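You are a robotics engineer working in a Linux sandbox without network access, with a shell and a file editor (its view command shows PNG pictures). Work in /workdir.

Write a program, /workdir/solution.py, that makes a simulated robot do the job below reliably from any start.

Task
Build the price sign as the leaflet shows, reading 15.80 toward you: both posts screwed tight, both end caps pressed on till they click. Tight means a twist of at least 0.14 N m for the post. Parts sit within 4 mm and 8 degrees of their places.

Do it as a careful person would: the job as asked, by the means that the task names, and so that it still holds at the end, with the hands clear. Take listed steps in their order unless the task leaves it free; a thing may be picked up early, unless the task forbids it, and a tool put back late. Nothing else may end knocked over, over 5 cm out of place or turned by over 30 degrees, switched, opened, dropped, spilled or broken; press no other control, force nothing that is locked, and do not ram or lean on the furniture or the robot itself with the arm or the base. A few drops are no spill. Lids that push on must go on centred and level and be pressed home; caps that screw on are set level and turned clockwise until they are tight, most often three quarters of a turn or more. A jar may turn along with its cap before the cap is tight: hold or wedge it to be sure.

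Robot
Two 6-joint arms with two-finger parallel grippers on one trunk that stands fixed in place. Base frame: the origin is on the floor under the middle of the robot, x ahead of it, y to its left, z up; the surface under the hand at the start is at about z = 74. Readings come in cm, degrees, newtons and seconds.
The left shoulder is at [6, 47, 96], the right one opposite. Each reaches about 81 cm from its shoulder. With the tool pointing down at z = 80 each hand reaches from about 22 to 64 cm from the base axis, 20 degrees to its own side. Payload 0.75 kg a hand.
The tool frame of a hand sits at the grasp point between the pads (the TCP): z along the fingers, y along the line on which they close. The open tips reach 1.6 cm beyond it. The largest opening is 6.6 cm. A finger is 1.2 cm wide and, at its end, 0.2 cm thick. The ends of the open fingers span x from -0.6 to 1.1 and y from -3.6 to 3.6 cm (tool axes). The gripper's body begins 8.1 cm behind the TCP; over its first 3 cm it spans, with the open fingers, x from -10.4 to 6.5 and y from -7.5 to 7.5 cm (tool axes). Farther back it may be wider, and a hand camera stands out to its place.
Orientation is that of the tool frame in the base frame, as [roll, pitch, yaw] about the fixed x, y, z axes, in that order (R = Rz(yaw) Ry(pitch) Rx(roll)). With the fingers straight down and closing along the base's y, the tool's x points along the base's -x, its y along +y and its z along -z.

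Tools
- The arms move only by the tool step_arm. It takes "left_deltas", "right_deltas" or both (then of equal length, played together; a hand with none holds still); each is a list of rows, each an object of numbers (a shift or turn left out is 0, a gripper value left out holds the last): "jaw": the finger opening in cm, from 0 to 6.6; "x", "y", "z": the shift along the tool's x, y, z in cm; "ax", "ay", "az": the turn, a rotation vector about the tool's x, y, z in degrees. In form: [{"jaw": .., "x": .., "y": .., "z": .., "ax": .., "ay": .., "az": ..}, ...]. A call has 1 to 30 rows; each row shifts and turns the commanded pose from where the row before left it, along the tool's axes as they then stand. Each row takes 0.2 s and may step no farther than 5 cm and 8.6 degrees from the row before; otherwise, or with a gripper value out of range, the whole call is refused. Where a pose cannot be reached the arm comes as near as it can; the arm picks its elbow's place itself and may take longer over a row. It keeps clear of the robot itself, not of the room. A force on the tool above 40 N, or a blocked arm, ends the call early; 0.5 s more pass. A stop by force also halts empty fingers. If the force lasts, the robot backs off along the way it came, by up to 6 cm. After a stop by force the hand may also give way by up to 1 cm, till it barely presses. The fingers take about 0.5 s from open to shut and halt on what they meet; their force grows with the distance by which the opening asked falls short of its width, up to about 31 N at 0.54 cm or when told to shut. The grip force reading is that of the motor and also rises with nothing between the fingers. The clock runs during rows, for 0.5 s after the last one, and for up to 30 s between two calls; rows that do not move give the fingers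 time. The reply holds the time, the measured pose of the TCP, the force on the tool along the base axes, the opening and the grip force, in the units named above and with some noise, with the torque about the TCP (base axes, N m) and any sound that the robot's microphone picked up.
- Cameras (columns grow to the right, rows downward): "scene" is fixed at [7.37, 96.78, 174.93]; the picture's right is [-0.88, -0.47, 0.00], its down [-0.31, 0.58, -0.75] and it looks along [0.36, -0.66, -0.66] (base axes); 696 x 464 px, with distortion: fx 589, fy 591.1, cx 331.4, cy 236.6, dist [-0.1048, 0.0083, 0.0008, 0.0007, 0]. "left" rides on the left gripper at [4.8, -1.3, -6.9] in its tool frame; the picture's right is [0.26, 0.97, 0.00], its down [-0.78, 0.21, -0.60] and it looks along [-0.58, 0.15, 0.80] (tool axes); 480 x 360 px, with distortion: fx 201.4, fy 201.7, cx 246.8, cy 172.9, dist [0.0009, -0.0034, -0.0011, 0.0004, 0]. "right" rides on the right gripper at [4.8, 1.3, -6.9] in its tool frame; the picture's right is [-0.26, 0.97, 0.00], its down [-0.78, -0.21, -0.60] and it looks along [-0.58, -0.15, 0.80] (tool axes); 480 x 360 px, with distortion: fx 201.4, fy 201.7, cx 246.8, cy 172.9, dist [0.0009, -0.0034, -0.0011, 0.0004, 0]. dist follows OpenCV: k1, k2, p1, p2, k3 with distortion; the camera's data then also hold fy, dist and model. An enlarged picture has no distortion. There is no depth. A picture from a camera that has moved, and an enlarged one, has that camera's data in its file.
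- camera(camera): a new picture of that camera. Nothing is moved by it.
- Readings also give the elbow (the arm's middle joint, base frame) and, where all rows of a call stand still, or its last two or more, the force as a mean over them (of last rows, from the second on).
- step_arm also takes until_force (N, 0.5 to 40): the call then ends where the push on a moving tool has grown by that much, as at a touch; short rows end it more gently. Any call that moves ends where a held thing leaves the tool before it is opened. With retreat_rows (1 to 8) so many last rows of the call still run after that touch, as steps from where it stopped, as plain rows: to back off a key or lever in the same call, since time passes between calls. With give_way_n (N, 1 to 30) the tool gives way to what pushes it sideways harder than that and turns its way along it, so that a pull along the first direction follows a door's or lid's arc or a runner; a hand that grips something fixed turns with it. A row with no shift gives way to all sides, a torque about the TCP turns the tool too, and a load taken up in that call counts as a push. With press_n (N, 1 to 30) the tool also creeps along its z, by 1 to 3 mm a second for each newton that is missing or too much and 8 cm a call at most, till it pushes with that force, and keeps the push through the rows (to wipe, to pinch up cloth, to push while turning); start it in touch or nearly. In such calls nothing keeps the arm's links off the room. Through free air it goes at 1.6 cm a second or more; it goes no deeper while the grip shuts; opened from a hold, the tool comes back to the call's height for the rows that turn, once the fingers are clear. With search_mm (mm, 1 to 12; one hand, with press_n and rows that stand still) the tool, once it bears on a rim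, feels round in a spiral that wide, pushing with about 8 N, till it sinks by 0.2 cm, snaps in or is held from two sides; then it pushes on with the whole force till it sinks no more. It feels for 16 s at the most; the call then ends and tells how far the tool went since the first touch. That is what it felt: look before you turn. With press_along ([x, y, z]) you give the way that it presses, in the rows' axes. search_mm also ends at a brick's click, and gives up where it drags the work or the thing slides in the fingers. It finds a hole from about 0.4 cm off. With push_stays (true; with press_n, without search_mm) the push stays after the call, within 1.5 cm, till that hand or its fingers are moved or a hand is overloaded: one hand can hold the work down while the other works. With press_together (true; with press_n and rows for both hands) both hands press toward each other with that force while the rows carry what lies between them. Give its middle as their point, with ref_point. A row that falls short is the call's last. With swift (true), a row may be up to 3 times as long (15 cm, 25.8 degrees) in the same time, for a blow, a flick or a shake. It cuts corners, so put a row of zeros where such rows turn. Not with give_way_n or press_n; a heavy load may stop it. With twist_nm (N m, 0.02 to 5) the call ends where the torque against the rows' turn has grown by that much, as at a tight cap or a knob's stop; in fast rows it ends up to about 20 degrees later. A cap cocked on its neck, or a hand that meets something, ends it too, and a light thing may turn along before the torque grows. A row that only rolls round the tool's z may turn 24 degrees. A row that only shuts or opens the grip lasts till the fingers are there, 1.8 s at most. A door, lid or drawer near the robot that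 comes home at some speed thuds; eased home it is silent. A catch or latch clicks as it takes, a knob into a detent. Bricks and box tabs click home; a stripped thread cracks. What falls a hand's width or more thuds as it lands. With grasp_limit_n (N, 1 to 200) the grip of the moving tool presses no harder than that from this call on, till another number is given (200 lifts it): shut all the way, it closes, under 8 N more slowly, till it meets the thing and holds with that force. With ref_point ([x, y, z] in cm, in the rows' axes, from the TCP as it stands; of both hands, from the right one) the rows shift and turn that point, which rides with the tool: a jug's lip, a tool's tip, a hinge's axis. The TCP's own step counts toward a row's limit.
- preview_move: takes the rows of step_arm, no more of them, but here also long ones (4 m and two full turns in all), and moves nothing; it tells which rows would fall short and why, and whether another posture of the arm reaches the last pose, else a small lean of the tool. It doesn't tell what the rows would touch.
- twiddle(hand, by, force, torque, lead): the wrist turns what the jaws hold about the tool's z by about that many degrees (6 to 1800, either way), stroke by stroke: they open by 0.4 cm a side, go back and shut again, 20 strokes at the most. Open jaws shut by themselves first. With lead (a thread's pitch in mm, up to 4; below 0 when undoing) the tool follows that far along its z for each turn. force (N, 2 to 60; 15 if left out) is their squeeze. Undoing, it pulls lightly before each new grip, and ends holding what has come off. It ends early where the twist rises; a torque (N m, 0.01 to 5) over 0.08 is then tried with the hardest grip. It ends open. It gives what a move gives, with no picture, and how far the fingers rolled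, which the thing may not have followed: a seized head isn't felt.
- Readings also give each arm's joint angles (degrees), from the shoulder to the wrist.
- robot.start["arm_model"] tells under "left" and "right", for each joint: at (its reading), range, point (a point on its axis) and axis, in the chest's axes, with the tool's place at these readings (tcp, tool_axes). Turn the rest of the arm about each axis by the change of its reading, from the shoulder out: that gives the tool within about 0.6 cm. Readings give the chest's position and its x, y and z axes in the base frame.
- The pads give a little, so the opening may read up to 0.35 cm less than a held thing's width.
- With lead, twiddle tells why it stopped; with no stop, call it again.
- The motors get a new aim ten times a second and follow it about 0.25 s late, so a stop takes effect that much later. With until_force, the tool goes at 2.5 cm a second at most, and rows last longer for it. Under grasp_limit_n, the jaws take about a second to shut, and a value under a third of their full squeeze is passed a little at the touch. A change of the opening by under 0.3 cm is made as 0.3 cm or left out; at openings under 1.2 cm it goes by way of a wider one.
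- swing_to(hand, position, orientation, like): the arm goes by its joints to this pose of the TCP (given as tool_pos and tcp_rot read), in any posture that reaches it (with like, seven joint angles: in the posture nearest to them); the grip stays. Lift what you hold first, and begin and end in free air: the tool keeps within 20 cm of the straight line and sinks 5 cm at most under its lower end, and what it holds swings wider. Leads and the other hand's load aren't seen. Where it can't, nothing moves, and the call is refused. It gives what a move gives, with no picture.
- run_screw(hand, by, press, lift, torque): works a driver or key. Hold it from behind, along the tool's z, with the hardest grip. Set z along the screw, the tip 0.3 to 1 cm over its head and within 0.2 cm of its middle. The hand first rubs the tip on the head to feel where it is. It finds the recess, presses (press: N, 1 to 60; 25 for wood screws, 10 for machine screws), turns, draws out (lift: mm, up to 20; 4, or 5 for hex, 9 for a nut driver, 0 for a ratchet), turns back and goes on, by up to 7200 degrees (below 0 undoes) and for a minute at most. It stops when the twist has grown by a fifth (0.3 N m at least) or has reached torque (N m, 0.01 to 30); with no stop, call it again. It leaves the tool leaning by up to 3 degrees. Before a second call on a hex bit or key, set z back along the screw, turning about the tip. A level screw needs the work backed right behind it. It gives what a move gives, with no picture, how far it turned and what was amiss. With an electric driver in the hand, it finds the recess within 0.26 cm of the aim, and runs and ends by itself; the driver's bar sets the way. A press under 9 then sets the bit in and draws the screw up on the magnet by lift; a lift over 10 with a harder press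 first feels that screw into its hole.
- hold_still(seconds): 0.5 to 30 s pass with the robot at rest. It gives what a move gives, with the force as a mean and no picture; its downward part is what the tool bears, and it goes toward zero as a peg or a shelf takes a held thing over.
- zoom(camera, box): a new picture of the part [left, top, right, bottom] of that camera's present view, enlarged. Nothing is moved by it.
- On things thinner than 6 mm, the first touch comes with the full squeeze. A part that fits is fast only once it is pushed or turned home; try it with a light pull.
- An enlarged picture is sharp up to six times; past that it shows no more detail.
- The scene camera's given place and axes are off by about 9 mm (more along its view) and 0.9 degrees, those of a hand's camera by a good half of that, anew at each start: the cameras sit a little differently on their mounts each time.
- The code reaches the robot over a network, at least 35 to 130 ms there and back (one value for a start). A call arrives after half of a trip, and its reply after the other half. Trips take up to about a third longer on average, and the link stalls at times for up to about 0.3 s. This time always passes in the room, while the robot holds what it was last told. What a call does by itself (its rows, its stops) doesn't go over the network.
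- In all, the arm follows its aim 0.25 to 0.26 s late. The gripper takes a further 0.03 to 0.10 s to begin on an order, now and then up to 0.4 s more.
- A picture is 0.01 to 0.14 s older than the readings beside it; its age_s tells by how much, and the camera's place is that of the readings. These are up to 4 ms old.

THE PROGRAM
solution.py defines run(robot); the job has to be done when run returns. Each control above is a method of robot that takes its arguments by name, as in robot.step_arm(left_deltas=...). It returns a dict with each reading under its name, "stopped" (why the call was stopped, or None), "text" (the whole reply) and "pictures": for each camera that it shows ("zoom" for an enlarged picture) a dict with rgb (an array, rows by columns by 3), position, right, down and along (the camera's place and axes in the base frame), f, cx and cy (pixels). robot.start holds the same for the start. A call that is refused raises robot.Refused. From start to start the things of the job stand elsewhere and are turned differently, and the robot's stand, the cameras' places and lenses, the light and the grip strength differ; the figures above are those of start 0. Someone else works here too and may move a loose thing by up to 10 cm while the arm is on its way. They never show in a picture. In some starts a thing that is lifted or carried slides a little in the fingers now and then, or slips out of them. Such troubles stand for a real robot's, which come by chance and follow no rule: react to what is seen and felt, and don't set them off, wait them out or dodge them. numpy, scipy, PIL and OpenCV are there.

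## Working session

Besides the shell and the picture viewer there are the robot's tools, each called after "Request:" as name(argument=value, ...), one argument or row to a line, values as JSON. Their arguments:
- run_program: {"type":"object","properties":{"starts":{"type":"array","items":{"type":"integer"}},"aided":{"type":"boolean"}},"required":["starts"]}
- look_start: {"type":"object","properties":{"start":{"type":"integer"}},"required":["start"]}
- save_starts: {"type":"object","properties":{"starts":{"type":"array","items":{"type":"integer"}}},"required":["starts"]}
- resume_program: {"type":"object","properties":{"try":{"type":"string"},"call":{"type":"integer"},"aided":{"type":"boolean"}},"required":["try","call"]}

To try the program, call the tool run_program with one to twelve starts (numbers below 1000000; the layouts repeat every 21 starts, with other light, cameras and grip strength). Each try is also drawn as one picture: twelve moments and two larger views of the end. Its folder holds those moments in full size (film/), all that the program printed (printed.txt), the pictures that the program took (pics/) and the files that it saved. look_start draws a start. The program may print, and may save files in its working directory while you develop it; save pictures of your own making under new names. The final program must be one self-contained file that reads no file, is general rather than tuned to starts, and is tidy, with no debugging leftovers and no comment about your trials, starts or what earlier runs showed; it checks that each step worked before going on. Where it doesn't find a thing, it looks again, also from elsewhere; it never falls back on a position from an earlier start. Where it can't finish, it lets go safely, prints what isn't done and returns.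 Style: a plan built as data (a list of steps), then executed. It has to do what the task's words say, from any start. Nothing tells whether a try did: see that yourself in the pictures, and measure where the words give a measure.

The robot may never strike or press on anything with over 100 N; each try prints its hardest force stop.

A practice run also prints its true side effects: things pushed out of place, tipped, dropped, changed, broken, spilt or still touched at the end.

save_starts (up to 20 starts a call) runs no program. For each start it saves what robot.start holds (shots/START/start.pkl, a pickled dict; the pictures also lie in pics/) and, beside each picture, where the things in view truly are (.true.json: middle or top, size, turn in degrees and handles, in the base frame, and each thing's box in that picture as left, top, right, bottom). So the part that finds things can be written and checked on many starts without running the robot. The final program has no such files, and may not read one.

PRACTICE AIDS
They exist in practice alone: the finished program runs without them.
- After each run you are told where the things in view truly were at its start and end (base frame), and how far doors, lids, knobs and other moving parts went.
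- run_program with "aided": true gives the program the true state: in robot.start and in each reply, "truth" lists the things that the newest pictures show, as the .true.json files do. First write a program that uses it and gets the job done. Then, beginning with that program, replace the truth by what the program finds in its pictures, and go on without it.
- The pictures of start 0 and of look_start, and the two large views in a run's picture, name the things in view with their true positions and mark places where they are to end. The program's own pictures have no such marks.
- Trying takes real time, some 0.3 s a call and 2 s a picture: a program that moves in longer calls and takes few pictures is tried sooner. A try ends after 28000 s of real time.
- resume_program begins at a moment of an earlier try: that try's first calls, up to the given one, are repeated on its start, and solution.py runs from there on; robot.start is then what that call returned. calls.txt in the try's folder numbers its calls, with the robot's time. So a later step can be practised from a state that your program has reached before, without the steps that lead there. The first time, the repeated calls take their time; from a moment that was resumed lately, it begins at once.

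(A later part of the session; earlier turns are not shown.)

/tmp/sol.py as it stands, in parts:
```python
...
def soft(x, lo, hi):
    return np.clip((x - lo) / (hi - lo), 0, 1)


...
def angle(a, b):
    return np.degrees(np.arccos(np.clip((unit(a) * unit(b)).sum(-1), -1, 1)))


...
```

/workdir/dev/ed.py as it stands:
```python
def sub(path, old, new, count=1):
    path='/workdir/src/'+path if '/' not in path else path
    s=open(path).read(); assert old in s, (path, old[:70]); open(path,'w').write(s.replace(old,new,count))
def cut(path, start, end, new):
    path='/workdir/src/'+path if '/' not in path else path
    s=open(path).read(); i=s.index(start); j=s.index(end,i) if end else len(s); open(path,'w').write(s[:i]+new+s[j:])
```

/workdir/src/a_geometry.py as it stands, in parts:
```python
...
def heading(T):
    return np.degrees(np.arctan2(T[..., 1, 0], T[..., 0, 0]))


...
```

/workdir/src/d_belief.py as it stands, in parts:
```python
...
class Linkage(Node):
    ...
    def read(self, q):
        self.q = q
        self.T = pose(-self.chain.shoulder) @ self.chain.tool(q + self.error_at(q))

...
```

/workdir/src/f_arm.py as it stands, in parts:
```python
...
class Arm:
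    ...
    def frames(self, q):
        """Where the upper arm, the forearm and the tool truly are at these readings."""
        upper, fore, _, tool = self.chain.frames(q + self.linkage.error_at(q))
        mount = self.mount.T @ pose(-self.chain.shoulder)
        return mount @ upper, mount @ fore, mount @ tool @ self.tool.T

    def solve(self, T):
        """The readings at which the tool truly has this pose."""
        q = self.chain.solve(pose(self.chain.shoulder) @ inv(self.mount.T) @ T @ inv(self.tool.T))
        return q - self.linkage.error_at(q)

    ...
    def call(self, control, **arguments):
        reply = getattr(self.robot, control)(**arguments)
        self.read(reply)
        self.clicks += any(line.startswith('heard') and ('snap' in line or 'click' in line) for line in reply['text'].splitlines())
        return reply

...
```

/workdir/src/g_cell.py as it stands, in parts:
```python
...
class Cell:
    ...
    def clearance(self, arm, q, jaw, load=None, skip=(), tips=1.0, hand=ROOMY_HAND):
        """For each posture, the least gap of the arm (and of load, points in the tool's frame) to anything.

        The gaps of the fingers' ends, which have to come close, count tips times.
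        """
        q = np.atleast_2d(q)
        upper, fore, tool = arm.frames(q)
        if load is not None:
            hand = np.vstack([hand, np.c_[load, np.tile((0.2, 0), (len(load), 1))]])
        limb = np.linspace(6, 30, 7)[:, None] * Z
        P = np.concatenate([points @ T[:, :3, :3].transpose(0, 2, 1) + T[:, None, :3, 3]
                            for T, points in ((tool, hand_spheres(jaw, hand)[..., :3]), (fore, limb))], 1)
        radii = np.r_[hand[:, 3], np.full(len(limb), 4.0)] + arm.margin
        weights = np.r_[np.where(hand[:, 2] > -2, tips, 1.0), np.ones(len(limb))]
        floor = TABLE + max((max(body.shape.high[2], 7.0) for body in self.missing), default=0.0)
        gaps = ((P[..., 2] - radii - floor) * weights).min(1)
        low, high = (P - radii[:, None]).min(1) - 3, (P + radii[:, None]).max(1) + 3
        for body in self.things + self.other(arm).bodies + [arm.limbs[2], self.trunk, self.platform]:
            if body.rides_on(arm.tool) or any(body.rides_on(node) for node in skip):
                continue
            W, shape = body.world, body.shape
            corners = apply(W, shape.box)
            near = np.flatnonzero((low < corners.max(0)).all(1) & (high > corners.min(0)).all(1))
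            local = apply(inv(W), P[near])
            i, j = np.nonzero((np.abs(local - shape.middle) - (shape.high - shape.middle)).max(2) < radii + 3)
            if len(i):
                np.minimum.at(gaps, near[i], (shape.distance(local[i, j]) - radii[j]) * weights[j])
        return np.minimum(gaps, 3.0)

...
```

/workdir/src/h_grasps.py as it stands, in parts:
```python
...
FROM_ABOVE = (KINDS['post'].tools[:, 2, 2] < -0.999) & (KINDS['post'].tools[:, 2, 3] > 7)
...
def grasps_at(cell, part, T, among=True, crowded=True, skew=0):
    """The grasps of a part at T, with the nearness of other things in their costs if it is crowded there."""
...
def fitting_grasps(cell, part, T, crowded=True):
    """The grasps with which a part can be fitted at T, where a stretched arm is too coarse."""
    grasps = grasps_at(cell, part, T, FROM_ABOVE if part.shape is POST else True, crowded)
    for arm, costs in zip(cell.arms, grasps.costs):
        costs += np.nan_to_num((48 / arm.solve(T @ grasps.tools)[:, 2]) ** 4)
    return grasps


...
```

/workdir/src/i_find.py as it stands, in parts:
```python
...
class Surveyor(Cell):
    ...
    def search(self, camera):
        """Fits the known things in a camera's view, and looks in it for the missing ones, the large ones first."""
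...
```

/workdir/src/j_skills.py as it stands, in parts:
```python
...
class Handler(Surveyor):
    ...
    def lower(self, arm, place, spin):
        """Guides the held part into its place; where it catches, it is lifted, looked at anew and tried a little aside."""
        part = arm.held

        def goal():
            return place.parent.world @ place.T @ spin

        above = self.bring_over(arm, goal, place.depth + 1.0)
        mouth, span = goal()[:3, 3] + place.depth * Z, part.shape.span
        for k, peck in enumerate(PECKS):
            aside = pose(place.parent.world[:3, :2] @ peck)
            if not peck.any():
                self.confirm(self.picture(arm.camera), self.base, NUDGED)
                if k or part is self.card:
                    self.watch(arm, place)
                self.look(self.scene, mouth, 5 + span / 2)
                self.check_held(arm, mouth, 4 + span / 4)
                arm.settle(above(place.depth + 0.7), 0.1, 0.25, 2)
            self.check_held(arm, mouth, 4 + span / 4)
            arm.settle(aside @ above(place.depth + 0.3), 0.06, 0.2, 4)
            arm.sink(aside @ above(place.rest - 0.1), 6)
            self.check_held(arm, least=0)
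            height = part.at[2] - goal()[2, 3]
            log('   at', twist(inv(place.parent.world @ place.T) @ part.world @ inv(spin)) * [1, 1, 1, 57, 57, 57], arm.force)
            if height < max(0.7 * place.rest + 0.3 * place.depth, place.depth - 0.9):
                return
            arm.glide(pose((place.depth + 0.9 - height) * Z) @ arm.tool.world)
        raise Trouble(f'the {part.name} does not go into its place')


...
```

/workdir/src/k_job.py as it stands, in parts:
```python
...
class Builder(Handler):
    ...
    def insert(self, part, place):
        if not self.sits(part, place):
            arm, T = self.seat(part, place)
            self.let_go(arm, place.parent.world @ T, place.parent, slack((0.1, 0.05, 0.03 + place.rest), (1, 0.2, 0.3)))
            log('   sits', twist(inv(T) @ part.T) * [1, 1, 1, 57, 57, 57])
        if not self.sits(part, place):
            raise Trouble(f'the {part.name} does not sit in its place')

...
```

View /tmp/m.png

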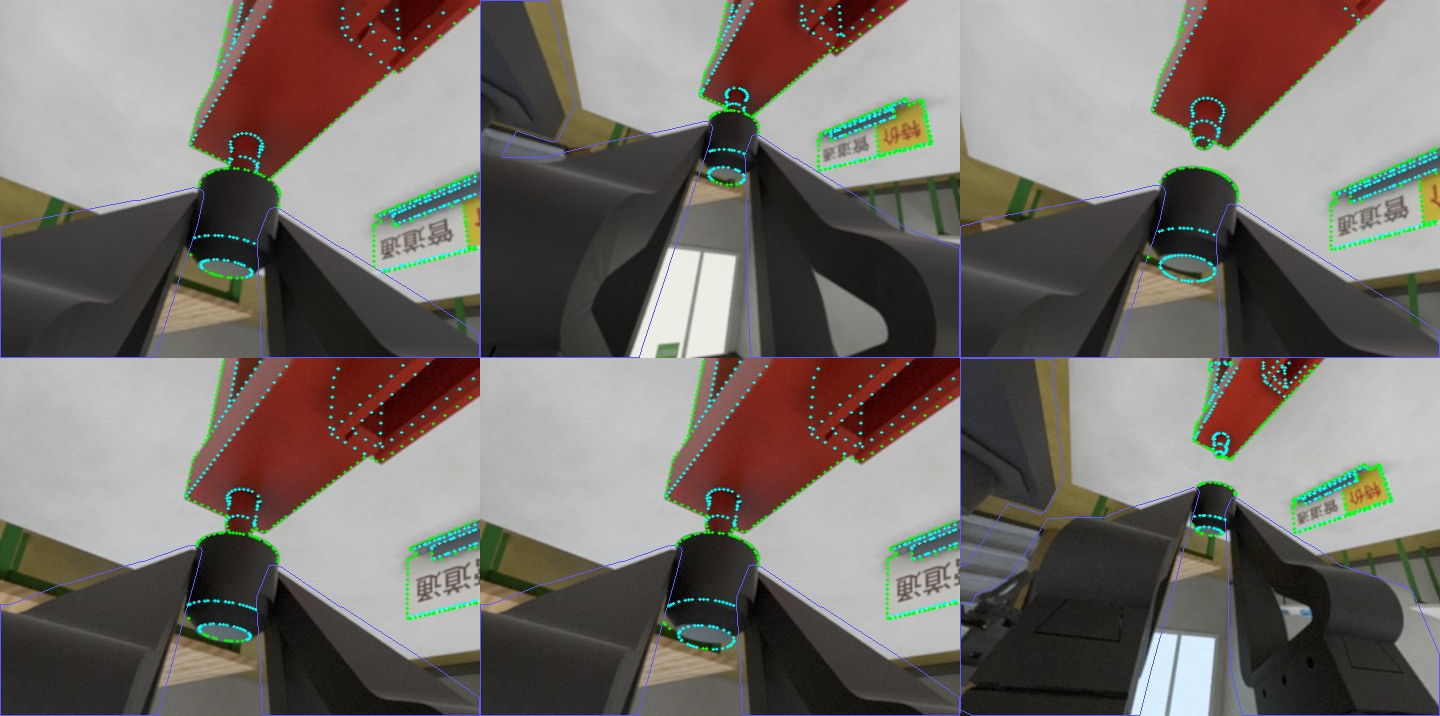

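```bash
cd /workdir && python3 - <<'EOF'
import glob,re
rows=[]
for f in sorted(glob.glob('runs/0[45][0-9]_*/log.txt')):
    run=int(f.split('/')[1][:3])
    if run<47: continue
    t=open(f).read()
    for m in re.finditer(r'## \d+ press the (\w+) cap on call.*?(?=\n## )',t,re.S):
        b=m.group(0); j=re.search(r'jaw \S+ \S+ lean (\S+)',b); a=re.search(r'v\d+ \[\d+\] (left|right) ',b)
        if not j: continue
        rows.append((m.group(1),a.group(1),round(float(j.group(1))/5)*5,b.count('!! TROUBLE'),b.count('   at [')))
from collections import defaultdict
d=defaultdict(list)
for c,a,l,tr,at in rows: d[c,a,l].append((tr,at))
for k in sorted(d): print(k,len(d[k]),'troubled',sum(t>0 for t,_ in d[k]),'repeated lowering',sum(a>1 for _,a in d[k]))
EOF
```

```text
('left', 'left', 0) 38 troubled 0 repeated lowering 1
('left', 'left', 5) 9 troubled 0 repeated lowering 1
('left', 'left', 10) 5 troubled 0 repeated lowering 0
('left', 'left', 45) 4 troubled 0 repeated lowering 1
('right', 'left', 30) 13 troubled 0 repeated lowering 0
('right', 'left', 35) 10 troubled 2 repeated lowering 2
('right', 'left', 40) 6 troubled 2 repeated lowering 1
('right', 'left', 45) 1 troubled 0 repeated lowering 0
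('right', 'right', 5) 15 troubled 0 repeated lowering 0
('right', 'right', 10) 11 troubled 0 repeated lowering 0
```

```bash
cd /workdir && python3 - <<'EOF'
import sys; sys.path.insert(0,'dev')
from ed import *
sub('h_grasps.py','''    """The grasps with which a part can be fitted at T, where a stretched arm is too coarse."""
    grasps = grasps_at(cell, part, T, FROM_ABOVE if part.shape is POST else True, crowded)
    for arm, costs in zip(cell.arms, grasps.costs):
        costs += np.nan_to_num((48 / arm.solve(T @ grasps.tools)[:, 2]) ** 4)
''','''    """The grasps with which a part can be fitted at T.

    A stretched arm is too coarse for that, and a leaning hand would see a dark cap against the dark floor.
    """
    grasps = grasps_at(cell, part, T, FROM_ABOVE if part.shape is POST else True, crowded)
    tools = T @ grasps.tools
    for arm, costs in zip(cell.arms, grasps.costs):
        costs += np.nan_to_num((48 / arm.solve(tools)[:, 2]) ** 4) + 10 * (part.shape is CAP) * soft(angle(tools[:, :3, 2], -Z), 15, 30)
''')
EOF
for d in runs/056_start*; do echo "== ${d##*/}"; awk '/seat the card call/{f=1} f' $d/log.txt | grep -E ">> watched|   at |   front|!!" | cut -c1-150; done | grep -v "not where"
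```

```text
== 056_start360
      >> watched true [0.1 0.  5.6] tilt 0 belief-true [ 0.14 -0.13  0.15] fresh
   at [ 0.03  0.24  1.41  1.54  0.1  -0.07] [ 0.4 -0.6 -1.3]
      >> watched true [ 0.3 -0.1  5.9] tilt 2 belief-true [ 0.02 -0.03  0.05] fresh
   at [ 0.02  0.02  0.09  0.45 -0.32 -0.02] [-3.8 -5.3 -4.1]
   front [-0.09  0.04 -0.05  0.44  0.81 -0.07] [0.747784899281604, 0.9224845106403033] [ 0.54  0.68 -0.5 ]
== 056_start361
      >> watched true [ 0.1 -0.2  5.7] tilt 1 belief-true [-0.06  0.02  0.32] fresh
   at [ 0.09 -0.01 -0.11  0.19 -0.03 -0.13] [ -7.2 -10.6  -6.2]
   front [ 0.13 -0.03  0.09  0.08 -0.46 -0.13] [0.7607188525752795, 0.898679494987631] [ 0.59  0.57 -0.57]
== 056_start362
      >> watched true [ 0.1 -0.4  6.6] tilt 1 belief-true [ 0.08  0.06 -0.07] fresh
   at [ 0.02  0.16  0.    0.56 -0.13 -0.14] [-0.7 -1.4 -1.6]
   front [-0.15  0.    0.12 -0.11 -0.46 -0.1 ] [0.872750399767243, 0.965926221557294] [ 0.6   0.56 -0.58]
== 056_start363
      >> watched true [-0.1 -0.1  6.3] tilt 0 belief-true [-0.    0.02 -0.08] fresh
   at [-0.04  0.1   0.12  0.65 -0.49  0.08] [-4.2 -4.9 -4.3]
   front [-0.17  0.04 -0.07  0.21  1.17 -0.25] [0.7528928773866084, 0.9781821114104988] [ 0.61  0.55 -0.57]
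== 056_start364
      >> watched true [ 0.1 -0.1  5.7] tilt 1 belief-true [-0.08  0.03  0.19] fresh
   at [ 0.    0.16  1.22  0.77 -0.    0.02] [ 0.2  0.5 -0.2]
      >> watched true [0.2 0.  6.8] tilt 1 belief-true [ 0.01 -0.01 -0.21] fresh
   at [-0.16  0.07  0.32  0.44  0.21 -0.21] [2.2 4.2 0.7]
   front [-0.03 -0.03  0.16  0.   -0.54 -0.08] [0.979381443298969, 0.9389102595193045] [ 0.56  0.49 -0.67]
== 056_start365
      >> watched true [ 0.1 -0.2  6.2] tilt 1 belief-true [ 0.06  0.09 -0.16] fresh
   at [ 0.22  0.11  0.15  1.26 -1.12  0.02] [ 0.5  0.7 -1.3]
   front [ 0.02  0.02  0.08 -0.07 -0.11  0.1 ] [0.9395702785150327, 0.9433147970654542] [ 0.62  0.54 -0.57]
== 056_start371
      >> watched true [-0.1 -0.8  6.3] tilt 3 belief-true [ 0.22 -0.48 -0.24] fresh
   at [-0.24  0.16  0.68  0.19  2.51 -0.15] [2.6 5.  1.2]
      >> watched true [0.2 0.4 5.9] tilt 5 belief-true [ 0.06 -0.13  0.02] fresh
   at [ 0.06 -0.04  0.06 -0.03 -0.49 -0.02] [ 0.9  2.3 -0.1]
   front [-0.19 -0.01 -0.08  0.29  0.82  0.02] [0.7540327297316657, 0.9677621639691867] [ 0.57  0.66 -0.48]
== 056_start377
      >> watched true [-0.1 -0.3  6.1] tilt 1 belief-true [ 0.1   0.1  -0.33] fresh
   at [-0.    0.04 -0.06 -0.02  0.65  0.2 ] [-6.2 -7.9 -5.2]
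   front [ 0.03 -0.01  0.1   0.24 -0.35 -0.02] [0.8625609827083026, 0.9368212311454709] [ 0.57  0.66 -0.5 ]
== 056_start378
!! TROUBLE seat the card : the right arm cannot go straight there
      >> watched true [ 0.  -0.2  5.6] tilt 1 belief-true [0.02 0.07 0.21] fresh
   at [-0.02 -0.01 -0.08  0.16 -0.15 -0.02] [ -7.6 -10.1  -6.2]
   front [-0.07  0.04 -0.05  0.2   0.97 -0.03] [0.7368421052631579, 0.9111707877881723] [ 0.59  0.56 -0.58]
== 056_start380
      >> watched true [0.1 0.1 5.6] tilt 1 belief-true [ 0.03 -0.11  0.14] fresh
   at [ 0.05 -0.05 -0.08  0.35 -0.15  0.11] [-6.7 -9.2 -5.8]
   front [ 0.1   0.01  0.04  0.31 -0.44 -0.09] [0.9322720802050423, 0.966862291097641] [ 0.59  0.57 -0.58]
== 056_start392
      >> watched true [ 0.  -0.5  5.9] tilt 4 belief-true [ 0.29 -0.04 -0.23] fresh
   at [-0.    0.03  0.19  0.33  0.47 -0.12] [-10.5 -15.2  -8.6]
   front [-0.17  0.04 -0.07  0.28  0.63 -0.2 ] [0.6869534689273242, 0.9378813637732872] [ 0.58  0.65 -0.49]
== 056_start400
      >> watched true [-0.3 -0.1  5.2] tilt 0 belief-true [ 0.12 -0.07  0.02] fresh
   at [ 0.04 -0.   -0.11  0.22 -0.17 -0.24] [ 8.5 11.2  4.1]
   front [ 0.01 -0.04  0.14  0.07 -0.35 -0.18] [0.6427485893968183, 0.9376437666130738] [ 0.59  0.56 -0.57]
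```

```bash
cd /workdir && awk '/screw the right post tight call/{f=1} /seat the frame call/{f=0} f' runs/056_start400/log.txt | cut -c1-190 | head -50; echo; awk '/screw the left post tight call/{f=1} /screw the right/{f=0} f' runs/056_start380/log.txt | grep -E "   at |!!|watched|stroke|jaw" | cut -c1-150
```

```text
## 25 screw the right post tight call 536 cpu 109 wall 896
  v123 [541] right f197 0.2s  (2)
      ends right post right 37 0.9055496185758608
  v124 [543] right f388 0.1s  (3)
  v125 [543] right f388 0.1s  (3)
  v126 [543] right f388 0.2s  (3)
   jaw 2.41 2.5 lean 0.16692828684310543 skew 0.0 q [ -3.  11. 128.   1.  40.   1.] at [ 0.   -0.3   7.75]
  v127 [547] right f197 0.1s right post:0.90 (3)
  v128 [552] right f197 0.1s rail:0.64 right post:0.94 (5)
  v129 [554] right f197 0.1s rail:0.67 right post:0.82 (5)
  v130 [555] scene f3432 0.1s right post:0.94 (4)
  v131 [556] right f440 0.1s right post:0.74 (2)
  v132 [556] right f440 0.1s right post:0.70 (2)
  v133 [556] right f440 0.1s right post:0.69 (2)
  v134 [558] right f433 0.1s right post:0.76 (2)
  v135 [558] right f433 0.1s right post:0.60 (2)
  v136 [558] right f433 0.1s right post:0.76 stud:0.57 (3)
  v137 [569] right f197 0.1s rail:0.67 left post:0.74 right post:0.85 (5)
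   at [-0.01  0.1   1.01 -0.07 -0.07 -0.06] [-5.7 -8.8 -3. ]
  v138 [571] right f197 0.1s rail:0.64 right post:0.89 (5)
  v139 [572] scene f3432 0.1s right post:0.92 (4)
  v140 [573] right f439 0.1s right post:0.77 (2)
  v141 [573] right f439 0.1s right post:0.79 (2)
  v142 [573] right f439 0.1s right post:0.73 (2)
  v143 [574] right f439 0.1s right post:0.83 (2)
  v144 [581] right f197 0.1s rail:0.61 right post:0.75 (5)
  v145 [581] right f197 0.1s rail:0.61 left post:0.73 right post:0.82 (4)
  v146 [581] right f197 0.2s rail:0.61 right post:0.85 (4)
   at [-0.06  0.17  1.07 -1.43 -0.24 -0.01] [-4.9 -6.6 -4.3]
  v147 [583] right f446 0.1s right post:0.61 (2)
  v148 [583] right f446 0.1s right post:0.60 (2)
  v149 [583] right f446 0.1s right post:0.75 stud:0.46 (3)
!! TROUBLE screw the right post tight : the right arm cannot reach that pose
  v150 [592] right f197 0.1s right post:0.62 (3)
  v151 [592] right f197 0.1s right post:0.47 (3)
  v152 [592] right f197 0.1s right post:0.66 (3)
  v153 [594] right f197 0.1s right post:0.54 (3)
  v154 [594] right f197 0.1s right post:0.55 (3)
  v155 [594] right f197 0.1s right post:0.49 (3)
  v156 [599] right f197 0.1s right post:0.26 (3)
  v157 [599] right f197 0.1s right post:0.22 (3)
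  v158 [599] right f197 0.1s right post:0.60 (3)
!! TROUBLE screw the right post tight : the right post is not where it was
  v159 [604] scene f551 0.3s card stand:0.65 card:0.46 flash:0.59 (19)
   examine right post scene [35.24 -5.7  80.24] -91.0 1.0 [0.01 0.03]
   examine right post scene [ 39.94 -49.2   75.25] 145.0 0.0 [0.95 0.69 0.62 0.56 0.86 0.95 0.68 0.95 0.95]
  v160 [609] right f197 0.1s  (3)
   examine right post right [35.25 -5.54 80.26] -91.0 1.0 [0. 0.]
   examine right post right [ 39.94 -49.13  75.27] 122.0 0.0 [0.96 0.64 0.96 0.59 0.66 0.6  0.97 0.64 0.96 0.96]
  v161 [614] right f197 0.1s spigot:0.69 (4)

   jaw 2.39 2.5 lean 0.10396882754159473 skew 0.0 q [  27.   18.  117.    0.   44. -134.] at [ 0.26 -0.15  7.75]
   at [ 0.07 -0.1   1.14 -0.04  2.8   0.2 ] [-2.6  2.7 -2.8]
   watched from [ 0.13  0.9  -0.43] tool play [ 0.14 -0.13 -0.11  0.02 -0.   -0.12]
   at [-0.02  0.05  0.71  0.07  0.71  0.06] [-2.   1.7 -1.2]
   at [-0.11  0.34  1.21  0.4   0.68 -0.72] [-0.9  0.9 -0.8]
   at [0.39 0.25 1.23 0.6  1.1  0.1 ] [-0.1  0.5 -0.6]
   watched from [ 0.15  0.95 -0.27] tool play [ 0.11 -0.18 -0.18 -0.06 -0.01 -0.21]
   at [-0.03 -0.04  1.31  0.24  1.17 -0.15] [-2.7  1.2 -2.8]
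   at [-0.03 -0.08  1.27  0.42  1.18  0.39] [-1.5  0.6 -2.1]
   at [-0.1   0.09  1.08 -0.43  1.02 -0.35] [-1.7  1.2 -2. ]
   at [-0.24  0.02  1.04  0.47 -0.78 -0.2 ] [ 0.4  0.5 -0.6]
   at [0.37 0.02 1.03 0.29 0.06 0.26] [-0.8  0.7 -1. ]
!! TROUBLE screw the left post tight : the left post does not go into its place
   jaw 2.39 2.5 lean 0.3021032289824892 skew 0.0 q [ 26.  19. 116.   1.  43. 134.] at [0.21 0.21 7.75]
   at [ 0.28  0.    1.1   0.18  0.28 -0.04] [-1.2  0.9 -1.8]
   watched from [ 0.15  0.95 -0.27] tool play [-0.02 -0.09 -0.17  0.01  0.05 -0.03]
   at [-0.1  -0.04  1.28  1.61  4.79  0.29] [ 0.7  0.4 -0.7]
   at [-0.2   0.06  1.2   0.5   1.03  0.14] [ 0.   0.1 -0.7]
   at [0.33 0.2  1.04 0.52 1.16 0.18] [-1.6  1.  -2.9]
   watched from [ 0.01  0.92 -0.4 ] tool play [ 0.08 -0.13 -0.24  0.13  0.01 -0.14]
   at [ 0.16 -0.    0.71 -0.05  0.14  0.32] [ 0.2  0.4 -0.4]
   at [-0.03 -0.13  0.57  0.15  0.35 -0.39] [0.5 1.  1.6]
   stroke h 0.61 2.42 [0.03, 0.13, 0.17, 0.08, 0.11, 0.02, 0.08, 0.07, -0.04, 0.06] -145.0 [-0.5 -0.9 -4.6]
   stroke h 0.47 2.42 [0.07, 0.09, 0.07, 0.0, 0.06, 0.02, 0.11, 0.1, -0.01, 0.12] -143.0 [ 7.8 -7.2 -0.1]
   stroke h 0.35 2.42 [0.0, 0.01, 0.1, -0.03, 0.11, 0.02, -0.04, 0.06, 0.12, 0.1] -144.0 [-3.1  1.9  4.7]
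   stroke h 0.25 2.42 [0.09, 0.08, -0.05, 0.09, 0.09, 0.11, 0.13, 0.11, 0.09, 0.12] -144.0 [-2.4  1.6  8.5]
   stroke h 0.14 2.45 [0.02, 0.04, -0.01, 0.12, -0.02, 0.08, 0.11, 0.21, 0.22] -114.0 [ 3.7 -2.3  3.5]
   stroke h 0.05 2.42 [0.23, 0.2, 0.23, 0.3] 36.0 [ 0.8 -0.6  6.5]
   stroke h 0.03 2.42 [0.33, 0.37] 97.0 [ 1.9 -0.8 -0.1]
```

```bash
cd /workdir && python3 - <<'EOF'
import glob,re,numpy as np
from collections import Counter
H=[];seq=[]
for f in sorted(glob.glob('runs/0[45][0-9]_*/log.txt')):
    run=int(f.split('/')[1][:3])
    if run<47: continue
    t=open(f).read()
    for m in re.finditer(r'## \d+ screw the (\w+) post tight call.*?(?=\n## )',t,re.S):
        b=m.group(0); hs=[float(x.split()[2]) for x in re.findall(r'   at \[([^\]]*)\]',b)]
        s=re.search(r'stroke h (\S+)',b)
        H+=hs
        if len(hs)>1: seq.append((f.split('/')[1],hs,s and s.group(1)))
print(sorted(Counter(np.round(np.array(H)/0.05)*5).items()))
for s in seq: print(s)
print(len(H))
EOF
```

```text
[(np.float64(35.0), 2), (np.float64(40.0), 3), (np.float64(45.0), 23), (np.float64(50.0), 38), (np.float64(55.0), 33), (np.float64(60.0), 13), (np.float64(65.0), 11), (np.float64(70.0), 7), (np.float64(75.0), 6), (np.float64(80.0), 3), (np.float64(85.0), 4), (np.float64(90.0), 5), (np.float64(95.0), 7), (np.float64(100.0), 11), (np.float64(105.0), 35), (np.float64(110.0), 23), (np.float64(115.0), 8), (np.float64(120.0), 12), (np.float64(125.0), 9), (np.float64(130.0), 7), (np.float64(135.0), 2), (np.float64(140.0), 1), (np.float64(145.0), 2), (np.float64(150.0), 2), (np.float64(155.0), 2), (np.float64(160.0), 2), (np.float64(165.0), 1)]
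('047_start238', [1.11, 0.58], '0.57')
('047_start238', [1.18, 0.63], '0.53')
('047_start253', [1.02, 1.07, 1.06, 1.08, 1.0, 1.05, 1.05, 1.06, 1.09, 0.97, 0.84, 0.86, 0.84, 0.96, 0.95, 0.99, 1.07, 1.11, 1.05, 1.06, 0.97, 1.0, 1.05, 1.06, 1.05, 1.03, 1.07, 1.08, 1.06, 0.93, 0.9, 0.88, 0.91, 0.88, 0.89, 0.94, 1.14, 1.12, 1.1, 1.04, 0.46], '0.52')
('047_start261', [1.1, 0.56], '0.58')
('047_start265', [1.06, 0.5], '0.55')
('047_start266', [1.06, 1.07, 1.04, 1.02, 0.47], '0.53')
('049_start284', [1.04, 1.06, 0.82, 0.35], '0.51')
('049_start303', [1.14, 0.87, 0.81, 1.44, 1.63, 0.75, 1.19, 0.55], '0.59')
('049_start304', [1.01, 0.75, 1.22, 1.19, 0.65], '0.56')
('049_start308', [1.52, 0.57], '0.52')
('049_start308', [1.08, 0.58], '0.52')
('049_start312', [1.04, 0.67], '0.55')
('050_start315', [1.08, 0.53], '0.52')
('050_start317', [1.14, 0.61], '0.56')
('050_start323', [1.08, 1.28, 0.69, 0.57], '0.53')
('050_start323', [0.77, 0.62], '0.53')
('050_start327', [1.11, 0.63], '0.54')
('050_start346', [1.08, 1.04, 1.01, 1.02, 0.42], '0.54')
('053_start329', [1.06, 0.64], '0.57')
('053_start331', [1.04, 0.67], '0.53')
('053_start332', [1.39, 1.27, 1.21, 0.63], '0.55')
('053_start337', [1.12, 1.6, 1.61, 1.27, 1.32, 1.18, 1.57, 1.48, 0.41], '0.46')
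('053_start340', [1.1, 0.47], '0.52')
('055_start1001', [1.09, 1.08, 1.07, 0.51], '0.49')
('055_start341', [1.07, 0.72, 1.23, 1.15, 0.78, 1.29, 1.12, 0.96, 1.04, 0.49], '0.49')
('055_start343', [1.02, 0.57], '0.55')
('055_start343', [1.23, 0.55], '0.44')
('055_start344', [1.21, 1.16, 1.26, 0.44], '0.53')
('055_start345', [1.19, 0.6], '0.52')
('055_start350', [1.07, 1.34, 1.31, 0.75, 0.76, 0.58], '0.57')
('055_start350', [1.1, 0.5], '0.45')
('055_start356', [1.43, 1.24, 0.55], '0.55')
('055_start359', [1.57, 0.68], '0.56')
('055_start379', [1.05, 0.71, 1.26, 1.2, 0.67], '0.59')
('056_start360', [1.07, 1.34, 1.32, 0.73, 0.66], '0.58')
('056_start360', [1.15, 0.61], '0.57')
('056_start362', [1.16, 0.57], '0.54')
('056_start378', [1.09, 1.21, 0.98, 0.55], '0.52')
('056_start380', [1.14, 0.71, 1.21, 1.23, 1.31, 1.27, 1.08, 1.04, 1.03, 1.1, 1.28, 1.2, 1.04, 0.71, 0.57], '0.61')
('056_start392', [1.08, 0.54], '0.57')
('056_start400', [1.01, 1.07, 0.47], '0.49')
272
```

```bash
cd /workdir && python3 - <<'EOF'
import sys; sys.path.insert(0,'dev')
from ed import *
sub('j_skills.py',"if height < max(0.7 * place.rest + 0.3 * place.depth, place.depth - 0.9):","if height < max(place.rest + 0.28, place.depth - 0.9):")
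EOF
cat dev/stub_full.py; cat dev/build.py; python3 dev/build.py; wc -l solution.py; python3 -m pyflakes solution.py 2>&1 | head
```

```text
import sys; sys.path.insert(0,'/workdir/dev')
from drive import *
def run(robot):
    drive(robot)
"""src/*.py -> one tidy file"""
import ast, glob, re, sys
out=[]
for f in sorted(glob.glob('/workdir/src/[a-k]_*.py')):
    L=[l for l in open(f).read().rstrip('\n').split('\n')]
    if not f.endswith('a_geometry.py'):
        while L[0].startswith(('from ','import ')): L.pop(0)
        L=['','']+L
    out+=[l for l in L if not re.match(r'\s*(if [^:]*: )?log\(',l) and not l.rstrip().endswith('# dev')]
s='\n'.join(out)+'\n'
s=s.replace('import itertools\n','import contextlib\nimport functools\nimport itertools\n',1)
s=s.replace('from scipy.spatial.transform','from scipy.optimize import linear_sum_assignment\nfrom scipy.sparse.csgraph import shortest_path\nfrom scipy.spatial import ConvexHull\nfrom scipy.spatial.transform',1)
ast.parse(s); assert 'log(' not in s
open(sys.argv[1] if len(sys.argv)>1 else '/workdir/solution.py','w').write(s)
print(len(s.split('\n')),'lines; longest',max(map(len,s.split('\n'))))
2404 lines; longest 141
2403 solution.py
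python3.13: No module named pyflakes
```

```bash
cd /workdir && sed -n 1,125p solution.py; cat src/d_belief.py; python3 - <<'EOF'
import ast,re,collections
s=open('solution.py').read(); t=ast.parse(s)
words=collections.Counter(re.findall(r'[A-Za-z_]\w*',s))
defs=[n.name for n in ast.walk(t) if isinstance(n,(ast.FunctionDef,ast.ClassDef))]+[n.id for n in ast.walk(t) if isinstance(n,ast.Name) and isinstance(n.ctx,ast.Store)]+[n.attr for n in ast.walk(t) if isinstance(n,ast.Attribute) and isinstance(n.ctx,ast.Store)]
print('once:',sorted({d for d in defs if words[d]==1}))
for f in ast.walk(t):
    if isinstance(f,ast.FunctionDef):
        st={n.id for n in ast.walk(f) if isinstance(n,ast.Name) and isinstance(n.ctx,ast.Store)}|{a.arg for a in f.args.args}
        ld={n.id for n in ast.walk(f) if isinstance(n,ast.Name) and isinstance(n.ctx,ast.Load)}
        u=st-ld-{'_','self'}
        if u: print(f.name,u)
EOF
```

```text
"""Builds the price sign: posts, frame, price tiles, top rail, end caps and offer card.

Every part has a model that is fitted to the edges in the cameras' pictures. One Kalman filter holds the
poses of the parts together with the errors of the arms and cameras, so each picture also calibrates the
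robot. Lengths are in cm, angles in degrees unless a comment says otherwise.
"""
import contextlib
import functools
import itertools
from collections import namedtuple

import cv2
import numpy as np
from scipy.optimize import linear_sum_assignment
from scipy.sparse.csgraph import shortest_path
from scipy.spatial import ConvexHull
from scipy.spatial.transform import Rotation

TABLE = 74.0
X, Y, Z = np.eye(3)


class Trouble(Exception):
    """A step did not come out as it should."""


# ---------------------------------------------------------------- geometry

def unit(v):
    v = np.asarray(v, float)
    return v / (np.linalg.norm(v, axis=-1, keepdims=True) + 1e-12)


def soft(x, lo, hi):
    return np.clip((x - lo) / (hi - lo), 0, 1)


def skew(v):
    return np.array([[0.0, -v[2], v[1]], [v[2], 0.0, -v[0]], [-v[1], v[0], 0.0]])


def pose(p=(0, 0, 0), R=np.eye(3)):
    p, R = np.asarray(p, float), np.asarray(R, float)
    T = np.zeros(np.broadcast_shapes(p.shape[:-1], R.shape[:-2]) + (4, 4))
    T[..., :3, :3], T[..., :3, 3], T[..., 3, 3] = R, p, 1
    return T


def turn(axis, degrees):
    """The pose turned about an axis through the origin; degrees may be an array."""
    a, K = np.radians(degrees)[..., None, None], skew(unit(axis))
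    return pose(R=np.eye(3) + np.sin(a) * K + (1 - np.cos(a)) * (K @ K))


def inv(T):
    R = np.swapaxes(T[..., :3, :3], -1, -2)
    return pose(-(R @ T[..., :3, 3:])[..., 0], R)


def apply(T, P):
    return np.asarray(P, float) @ T[:3, :3].T + T[:3, 3]


def twist(T):
    """A pose as a shift and a rotation vector in radians."""
    return np.r_[T[:3, 3], Rotation.from_matrix(T[:3, :3]).as_rotvec()]


def untwist(v):
    return pose(v[:3], Rotation.from_rotvec(v[3:]).as_matrix())


def adjoint(T):
    R = T[:3, :3]
    return np.block([[R, skew(T[:3, 3]) @ R], [np.zeros((3, 3)), R]])


def apart(A, B):
    """The distance and the angle between two poses."""
    v = twist(inv(A) @ B)
    return np.linalg.norm(v[:3]), np.degrees(np.linalg.norm(v[3:]))


def between(A, B, shares):
    v = twist(inv(A) @ B)
    return np.array([A @ untwist(v * s) for s in shares])


def angle(a, b):
    return np.degrees(np.arccos(np.clip((unit(a) * unit(b)).sum(-1), -1, 1)))


def heading(T):
    return np.degrees(np.arctan2(T[..., 1, 0], T[..., 0, 0]))


def aligning(a, b):
    """The least turn that takes direction a to direction b."""
    axis = np.cross(a, b)
    return turn(axis if np.linalg.norm(axis) > 1e-9 else np.cross(a, (0.6, 0.48, 0.64)), angle(a, b))


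def about(point, T):
    return pose(point) @ T @ pose(-np.asarray(point, float))


def slack(cm=0, degrees=0):
    """How far a pose may be off, along and about its own axes."""
    return np.r_[np.broadcast_to(cm, 3), np.radians(np.broadcast_to(degrees, 3))].astype(float)


# ---------------------------------------------------------------- shapes

def slab(length, width, z0, z1, x=0.0, y=0.0, taper=0.0):
    """A block; its top is drawn in by taper, or its underside if that is negative."""
    return [(x - length / 2 + d, x + length / 2 - d, y - width / 2 + d, y + width / 2 - d, z)
            for z, d in ((z0, max(-taper, 0)), (z1, max(taper, 0)))]


def pocket(length, width, wall, z0, z1, x=0.0, y=0.0):
    return ([slab(length + 2 * wall, wall, z0, z1, x, y + s * (width + wall) / 2) for s in (-1, 1)]
            + [slab(wall, width, z0, z1, x + s * (length + wall) / 2, y) for s in (-1, 1)])


class Shape:
from c_kinematics import *
# ---------------------------------------------------------------- what is believed of the world

class Node:
    """A pose, in the base frame or on another node, with or without a shape."""

    def __init__(self, name, T=np.eye(4), shape=None, parent=None):
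        self.name, self.T, self.shape, self.parent, self.slot = name, T, shape, parent, None
        self.mark = 0.0  # how well it agreed with the picture in which it was found
        self.doubted = np.zeros(3)  # where it last showed poorly
        self.carried = False  # once it has been carried, it may have fallen onto the base

    @property
    def world(self):
        return self.T if self.parent is None else self.parent.world @ self.T

    @property
    def at(self):
        return self.world[:3, 3]

    @property
    def middle(self):
        return apply(self.world, self.shape.middle)

    def rides_on(self, other):
        return self is other or self.parent is not None and self.parent.rides_on(other)

    def own_rates(self):
        return adjoint(self.world)

    def shift(self, step):
        self.T = self.T @ untwist(step)


class Linkage(Node):
    """The end of an arm: its joint readings, corrected for each joint's offset and its sag under load."""

    def __init__(self, chain, parent):
        super().__init__('linkage', parent=parent)
        self.chain, self.errors, self.q = chain, np.zeros(12), np.zeros(6)

    def error_at(self, q):
        return self.errors[:6] + self.errors[6:] * self.chain.loads(q)

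    def read(self, q):
        self.q = q
        self.T = pose(-self.chain.shoulder) @ self.chain.tool(q + self.error_at(q))

    def own_rates(self):
        screws = adjoint(self.parent.world @ pose(-self.chain.shoulder)) @ self.chain.screws(self.q)
        return np.c_[screws, screws * self.chain.loads(self.q)]

    def shift(self, step):
        self.errors = self.errors + step
        self.read(self.q)


class Belief:
    """The joint covariance of the nodes' errors."""

    def __init__(self):
        self.cov, self.nodes = np.zeros((0, 0)), []

    def add(self, node, spread):
        node.slot = slice(len(self.cov), len(self.cov) + len(spread))
        self.cov = np.pad(self.cov, (0, len(spread)))
        self.nodes.append(node)
        self.loosen(node, spread)
        return node

    def loosen(self, node, spread, axes=None):
        """Lets a node be off by more, along the given axes (a pose in the base frame) or its own."""
        A = np.diag(spread) if axes is None else adjoint(inv(node.world) @ axes) * spread
        self.cov[node.slot, node.slot] += A @ A.T

    def fade(self, node, share):
        self.cov[node.slot] *= share
        self.cov[:, node.slot] *= share

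    def pin(self, node, T, parent, spread, axes=None):
        """Sets a node's pose anew and forgets what was known of it."""
        node.T, node.parent = T, parent
        self.fade(node, 0.0)
        self.loosen(node, spread, axes)

    def rates(self, node):
        """How a node's pose changes with the errors, as twists in the base frame."""
        D = np.zeros((6, len(self.cov)))
        while node is not None:
            if node.slot:
                D[:, node.slot] = node.own_rates()
            node = node.parent
        return D

    def relative(self, node, other):
        return adjoint(inv(node.world)) @ (self.rates(node) - self.rates(other))

    def doubt(self, node, other):
        """The standard deviations of a node's pose against another's."""
        D = self.relative(node, other)
        return np.sqrt(np.abs(np.diag(D @ self.cov @ D.T)))

    def attach(self, node, parent):
        """Lets a node ride on another from now on."""
        F = np.eye(len(self.cov))
        F[node.slot] = self.relative(node, parent)
        self.cov = F @ self.cov @ F.T
        node.T, node.parent = node.world if parent is None else inv(parent.world) @ node.world, parent

    def constrain(self, node, other, T, axes, spread):
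        """Takes in that a node has the pose T, to within spread along the given axes, against another node."""
        used = np.isfinite(spread)
        A = adjoint(inv(axes) @ node.world)
        H, miss = (A @ self.relative(node, other))[used], (A @ twist(inv(node.world) @ T))[used]
        gain = self.cov @ H.T @ np.linalg.inv(H @ self.cov @ H.T + np.diag(spread[used] ** 2))
        self.correct(gain @ miss)
        self.cov = self.cov - gain @ H @ self.cov

    def correct(self, step):
        for node in self.nodes:
            if np.abs(step[node.slot]).max() > 1e-7:
                node.shift(step[node.slot])

    def save(self):
        return self.cov.copy(), [(node, dict(vars(node))) for node in self.nodes]

    def restore(self, saved):
        self.cov = saved[0].copy()
        for node, values in saved[1]:
            vars(node).update(values)
once: ['heading', 'run']
fitting_grasps {'costs'}
clearance {'upper'}
```

```bash
cd /workdir && python3 - <<'EOF'
import sys; sys.path.insert(0,'dev')
from ed import *
sub('a_geometry.py','''def heading(T):
    return np.degrees(np.arctan2(T[..., 1, 0], T[..., 0, 0]))
''','''def heading(T):  # dev
    return np.degrees(np.arctan2(T[..., 1, 0], T[..., 0, 0]))  # dev
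''')
sub('g_cell.py',"        upper, fore, tool = arm.frames(q)\n        if load","        _, fore, tool = arm.frames(q)\n        if load")
s=open('dev/build.py').read()
s=s.replace("ast.parse(s);","s=re.sub(r'\\n{4,}','\\n\\n\\n',s)\nast.parse(s);")
open('dev/build.py','w').write(s)
EOF
python3 dev/build.py && python3 -c "import solution" && grep -n "heading\|# dev\|print(" solution.py; rm -rf src_bak10; cp -r src src_bak10; cp solution.py dev/built_v10.py
```

```text
2400 lines; longest 141
2386:                print(f'Trying to {step.title}: {trouble}')
2396:        print('The sign is built.')
2398:        print('Not done:', '; '.join(dict.fromkeys(step.title for step in plan[len(done):])))
```

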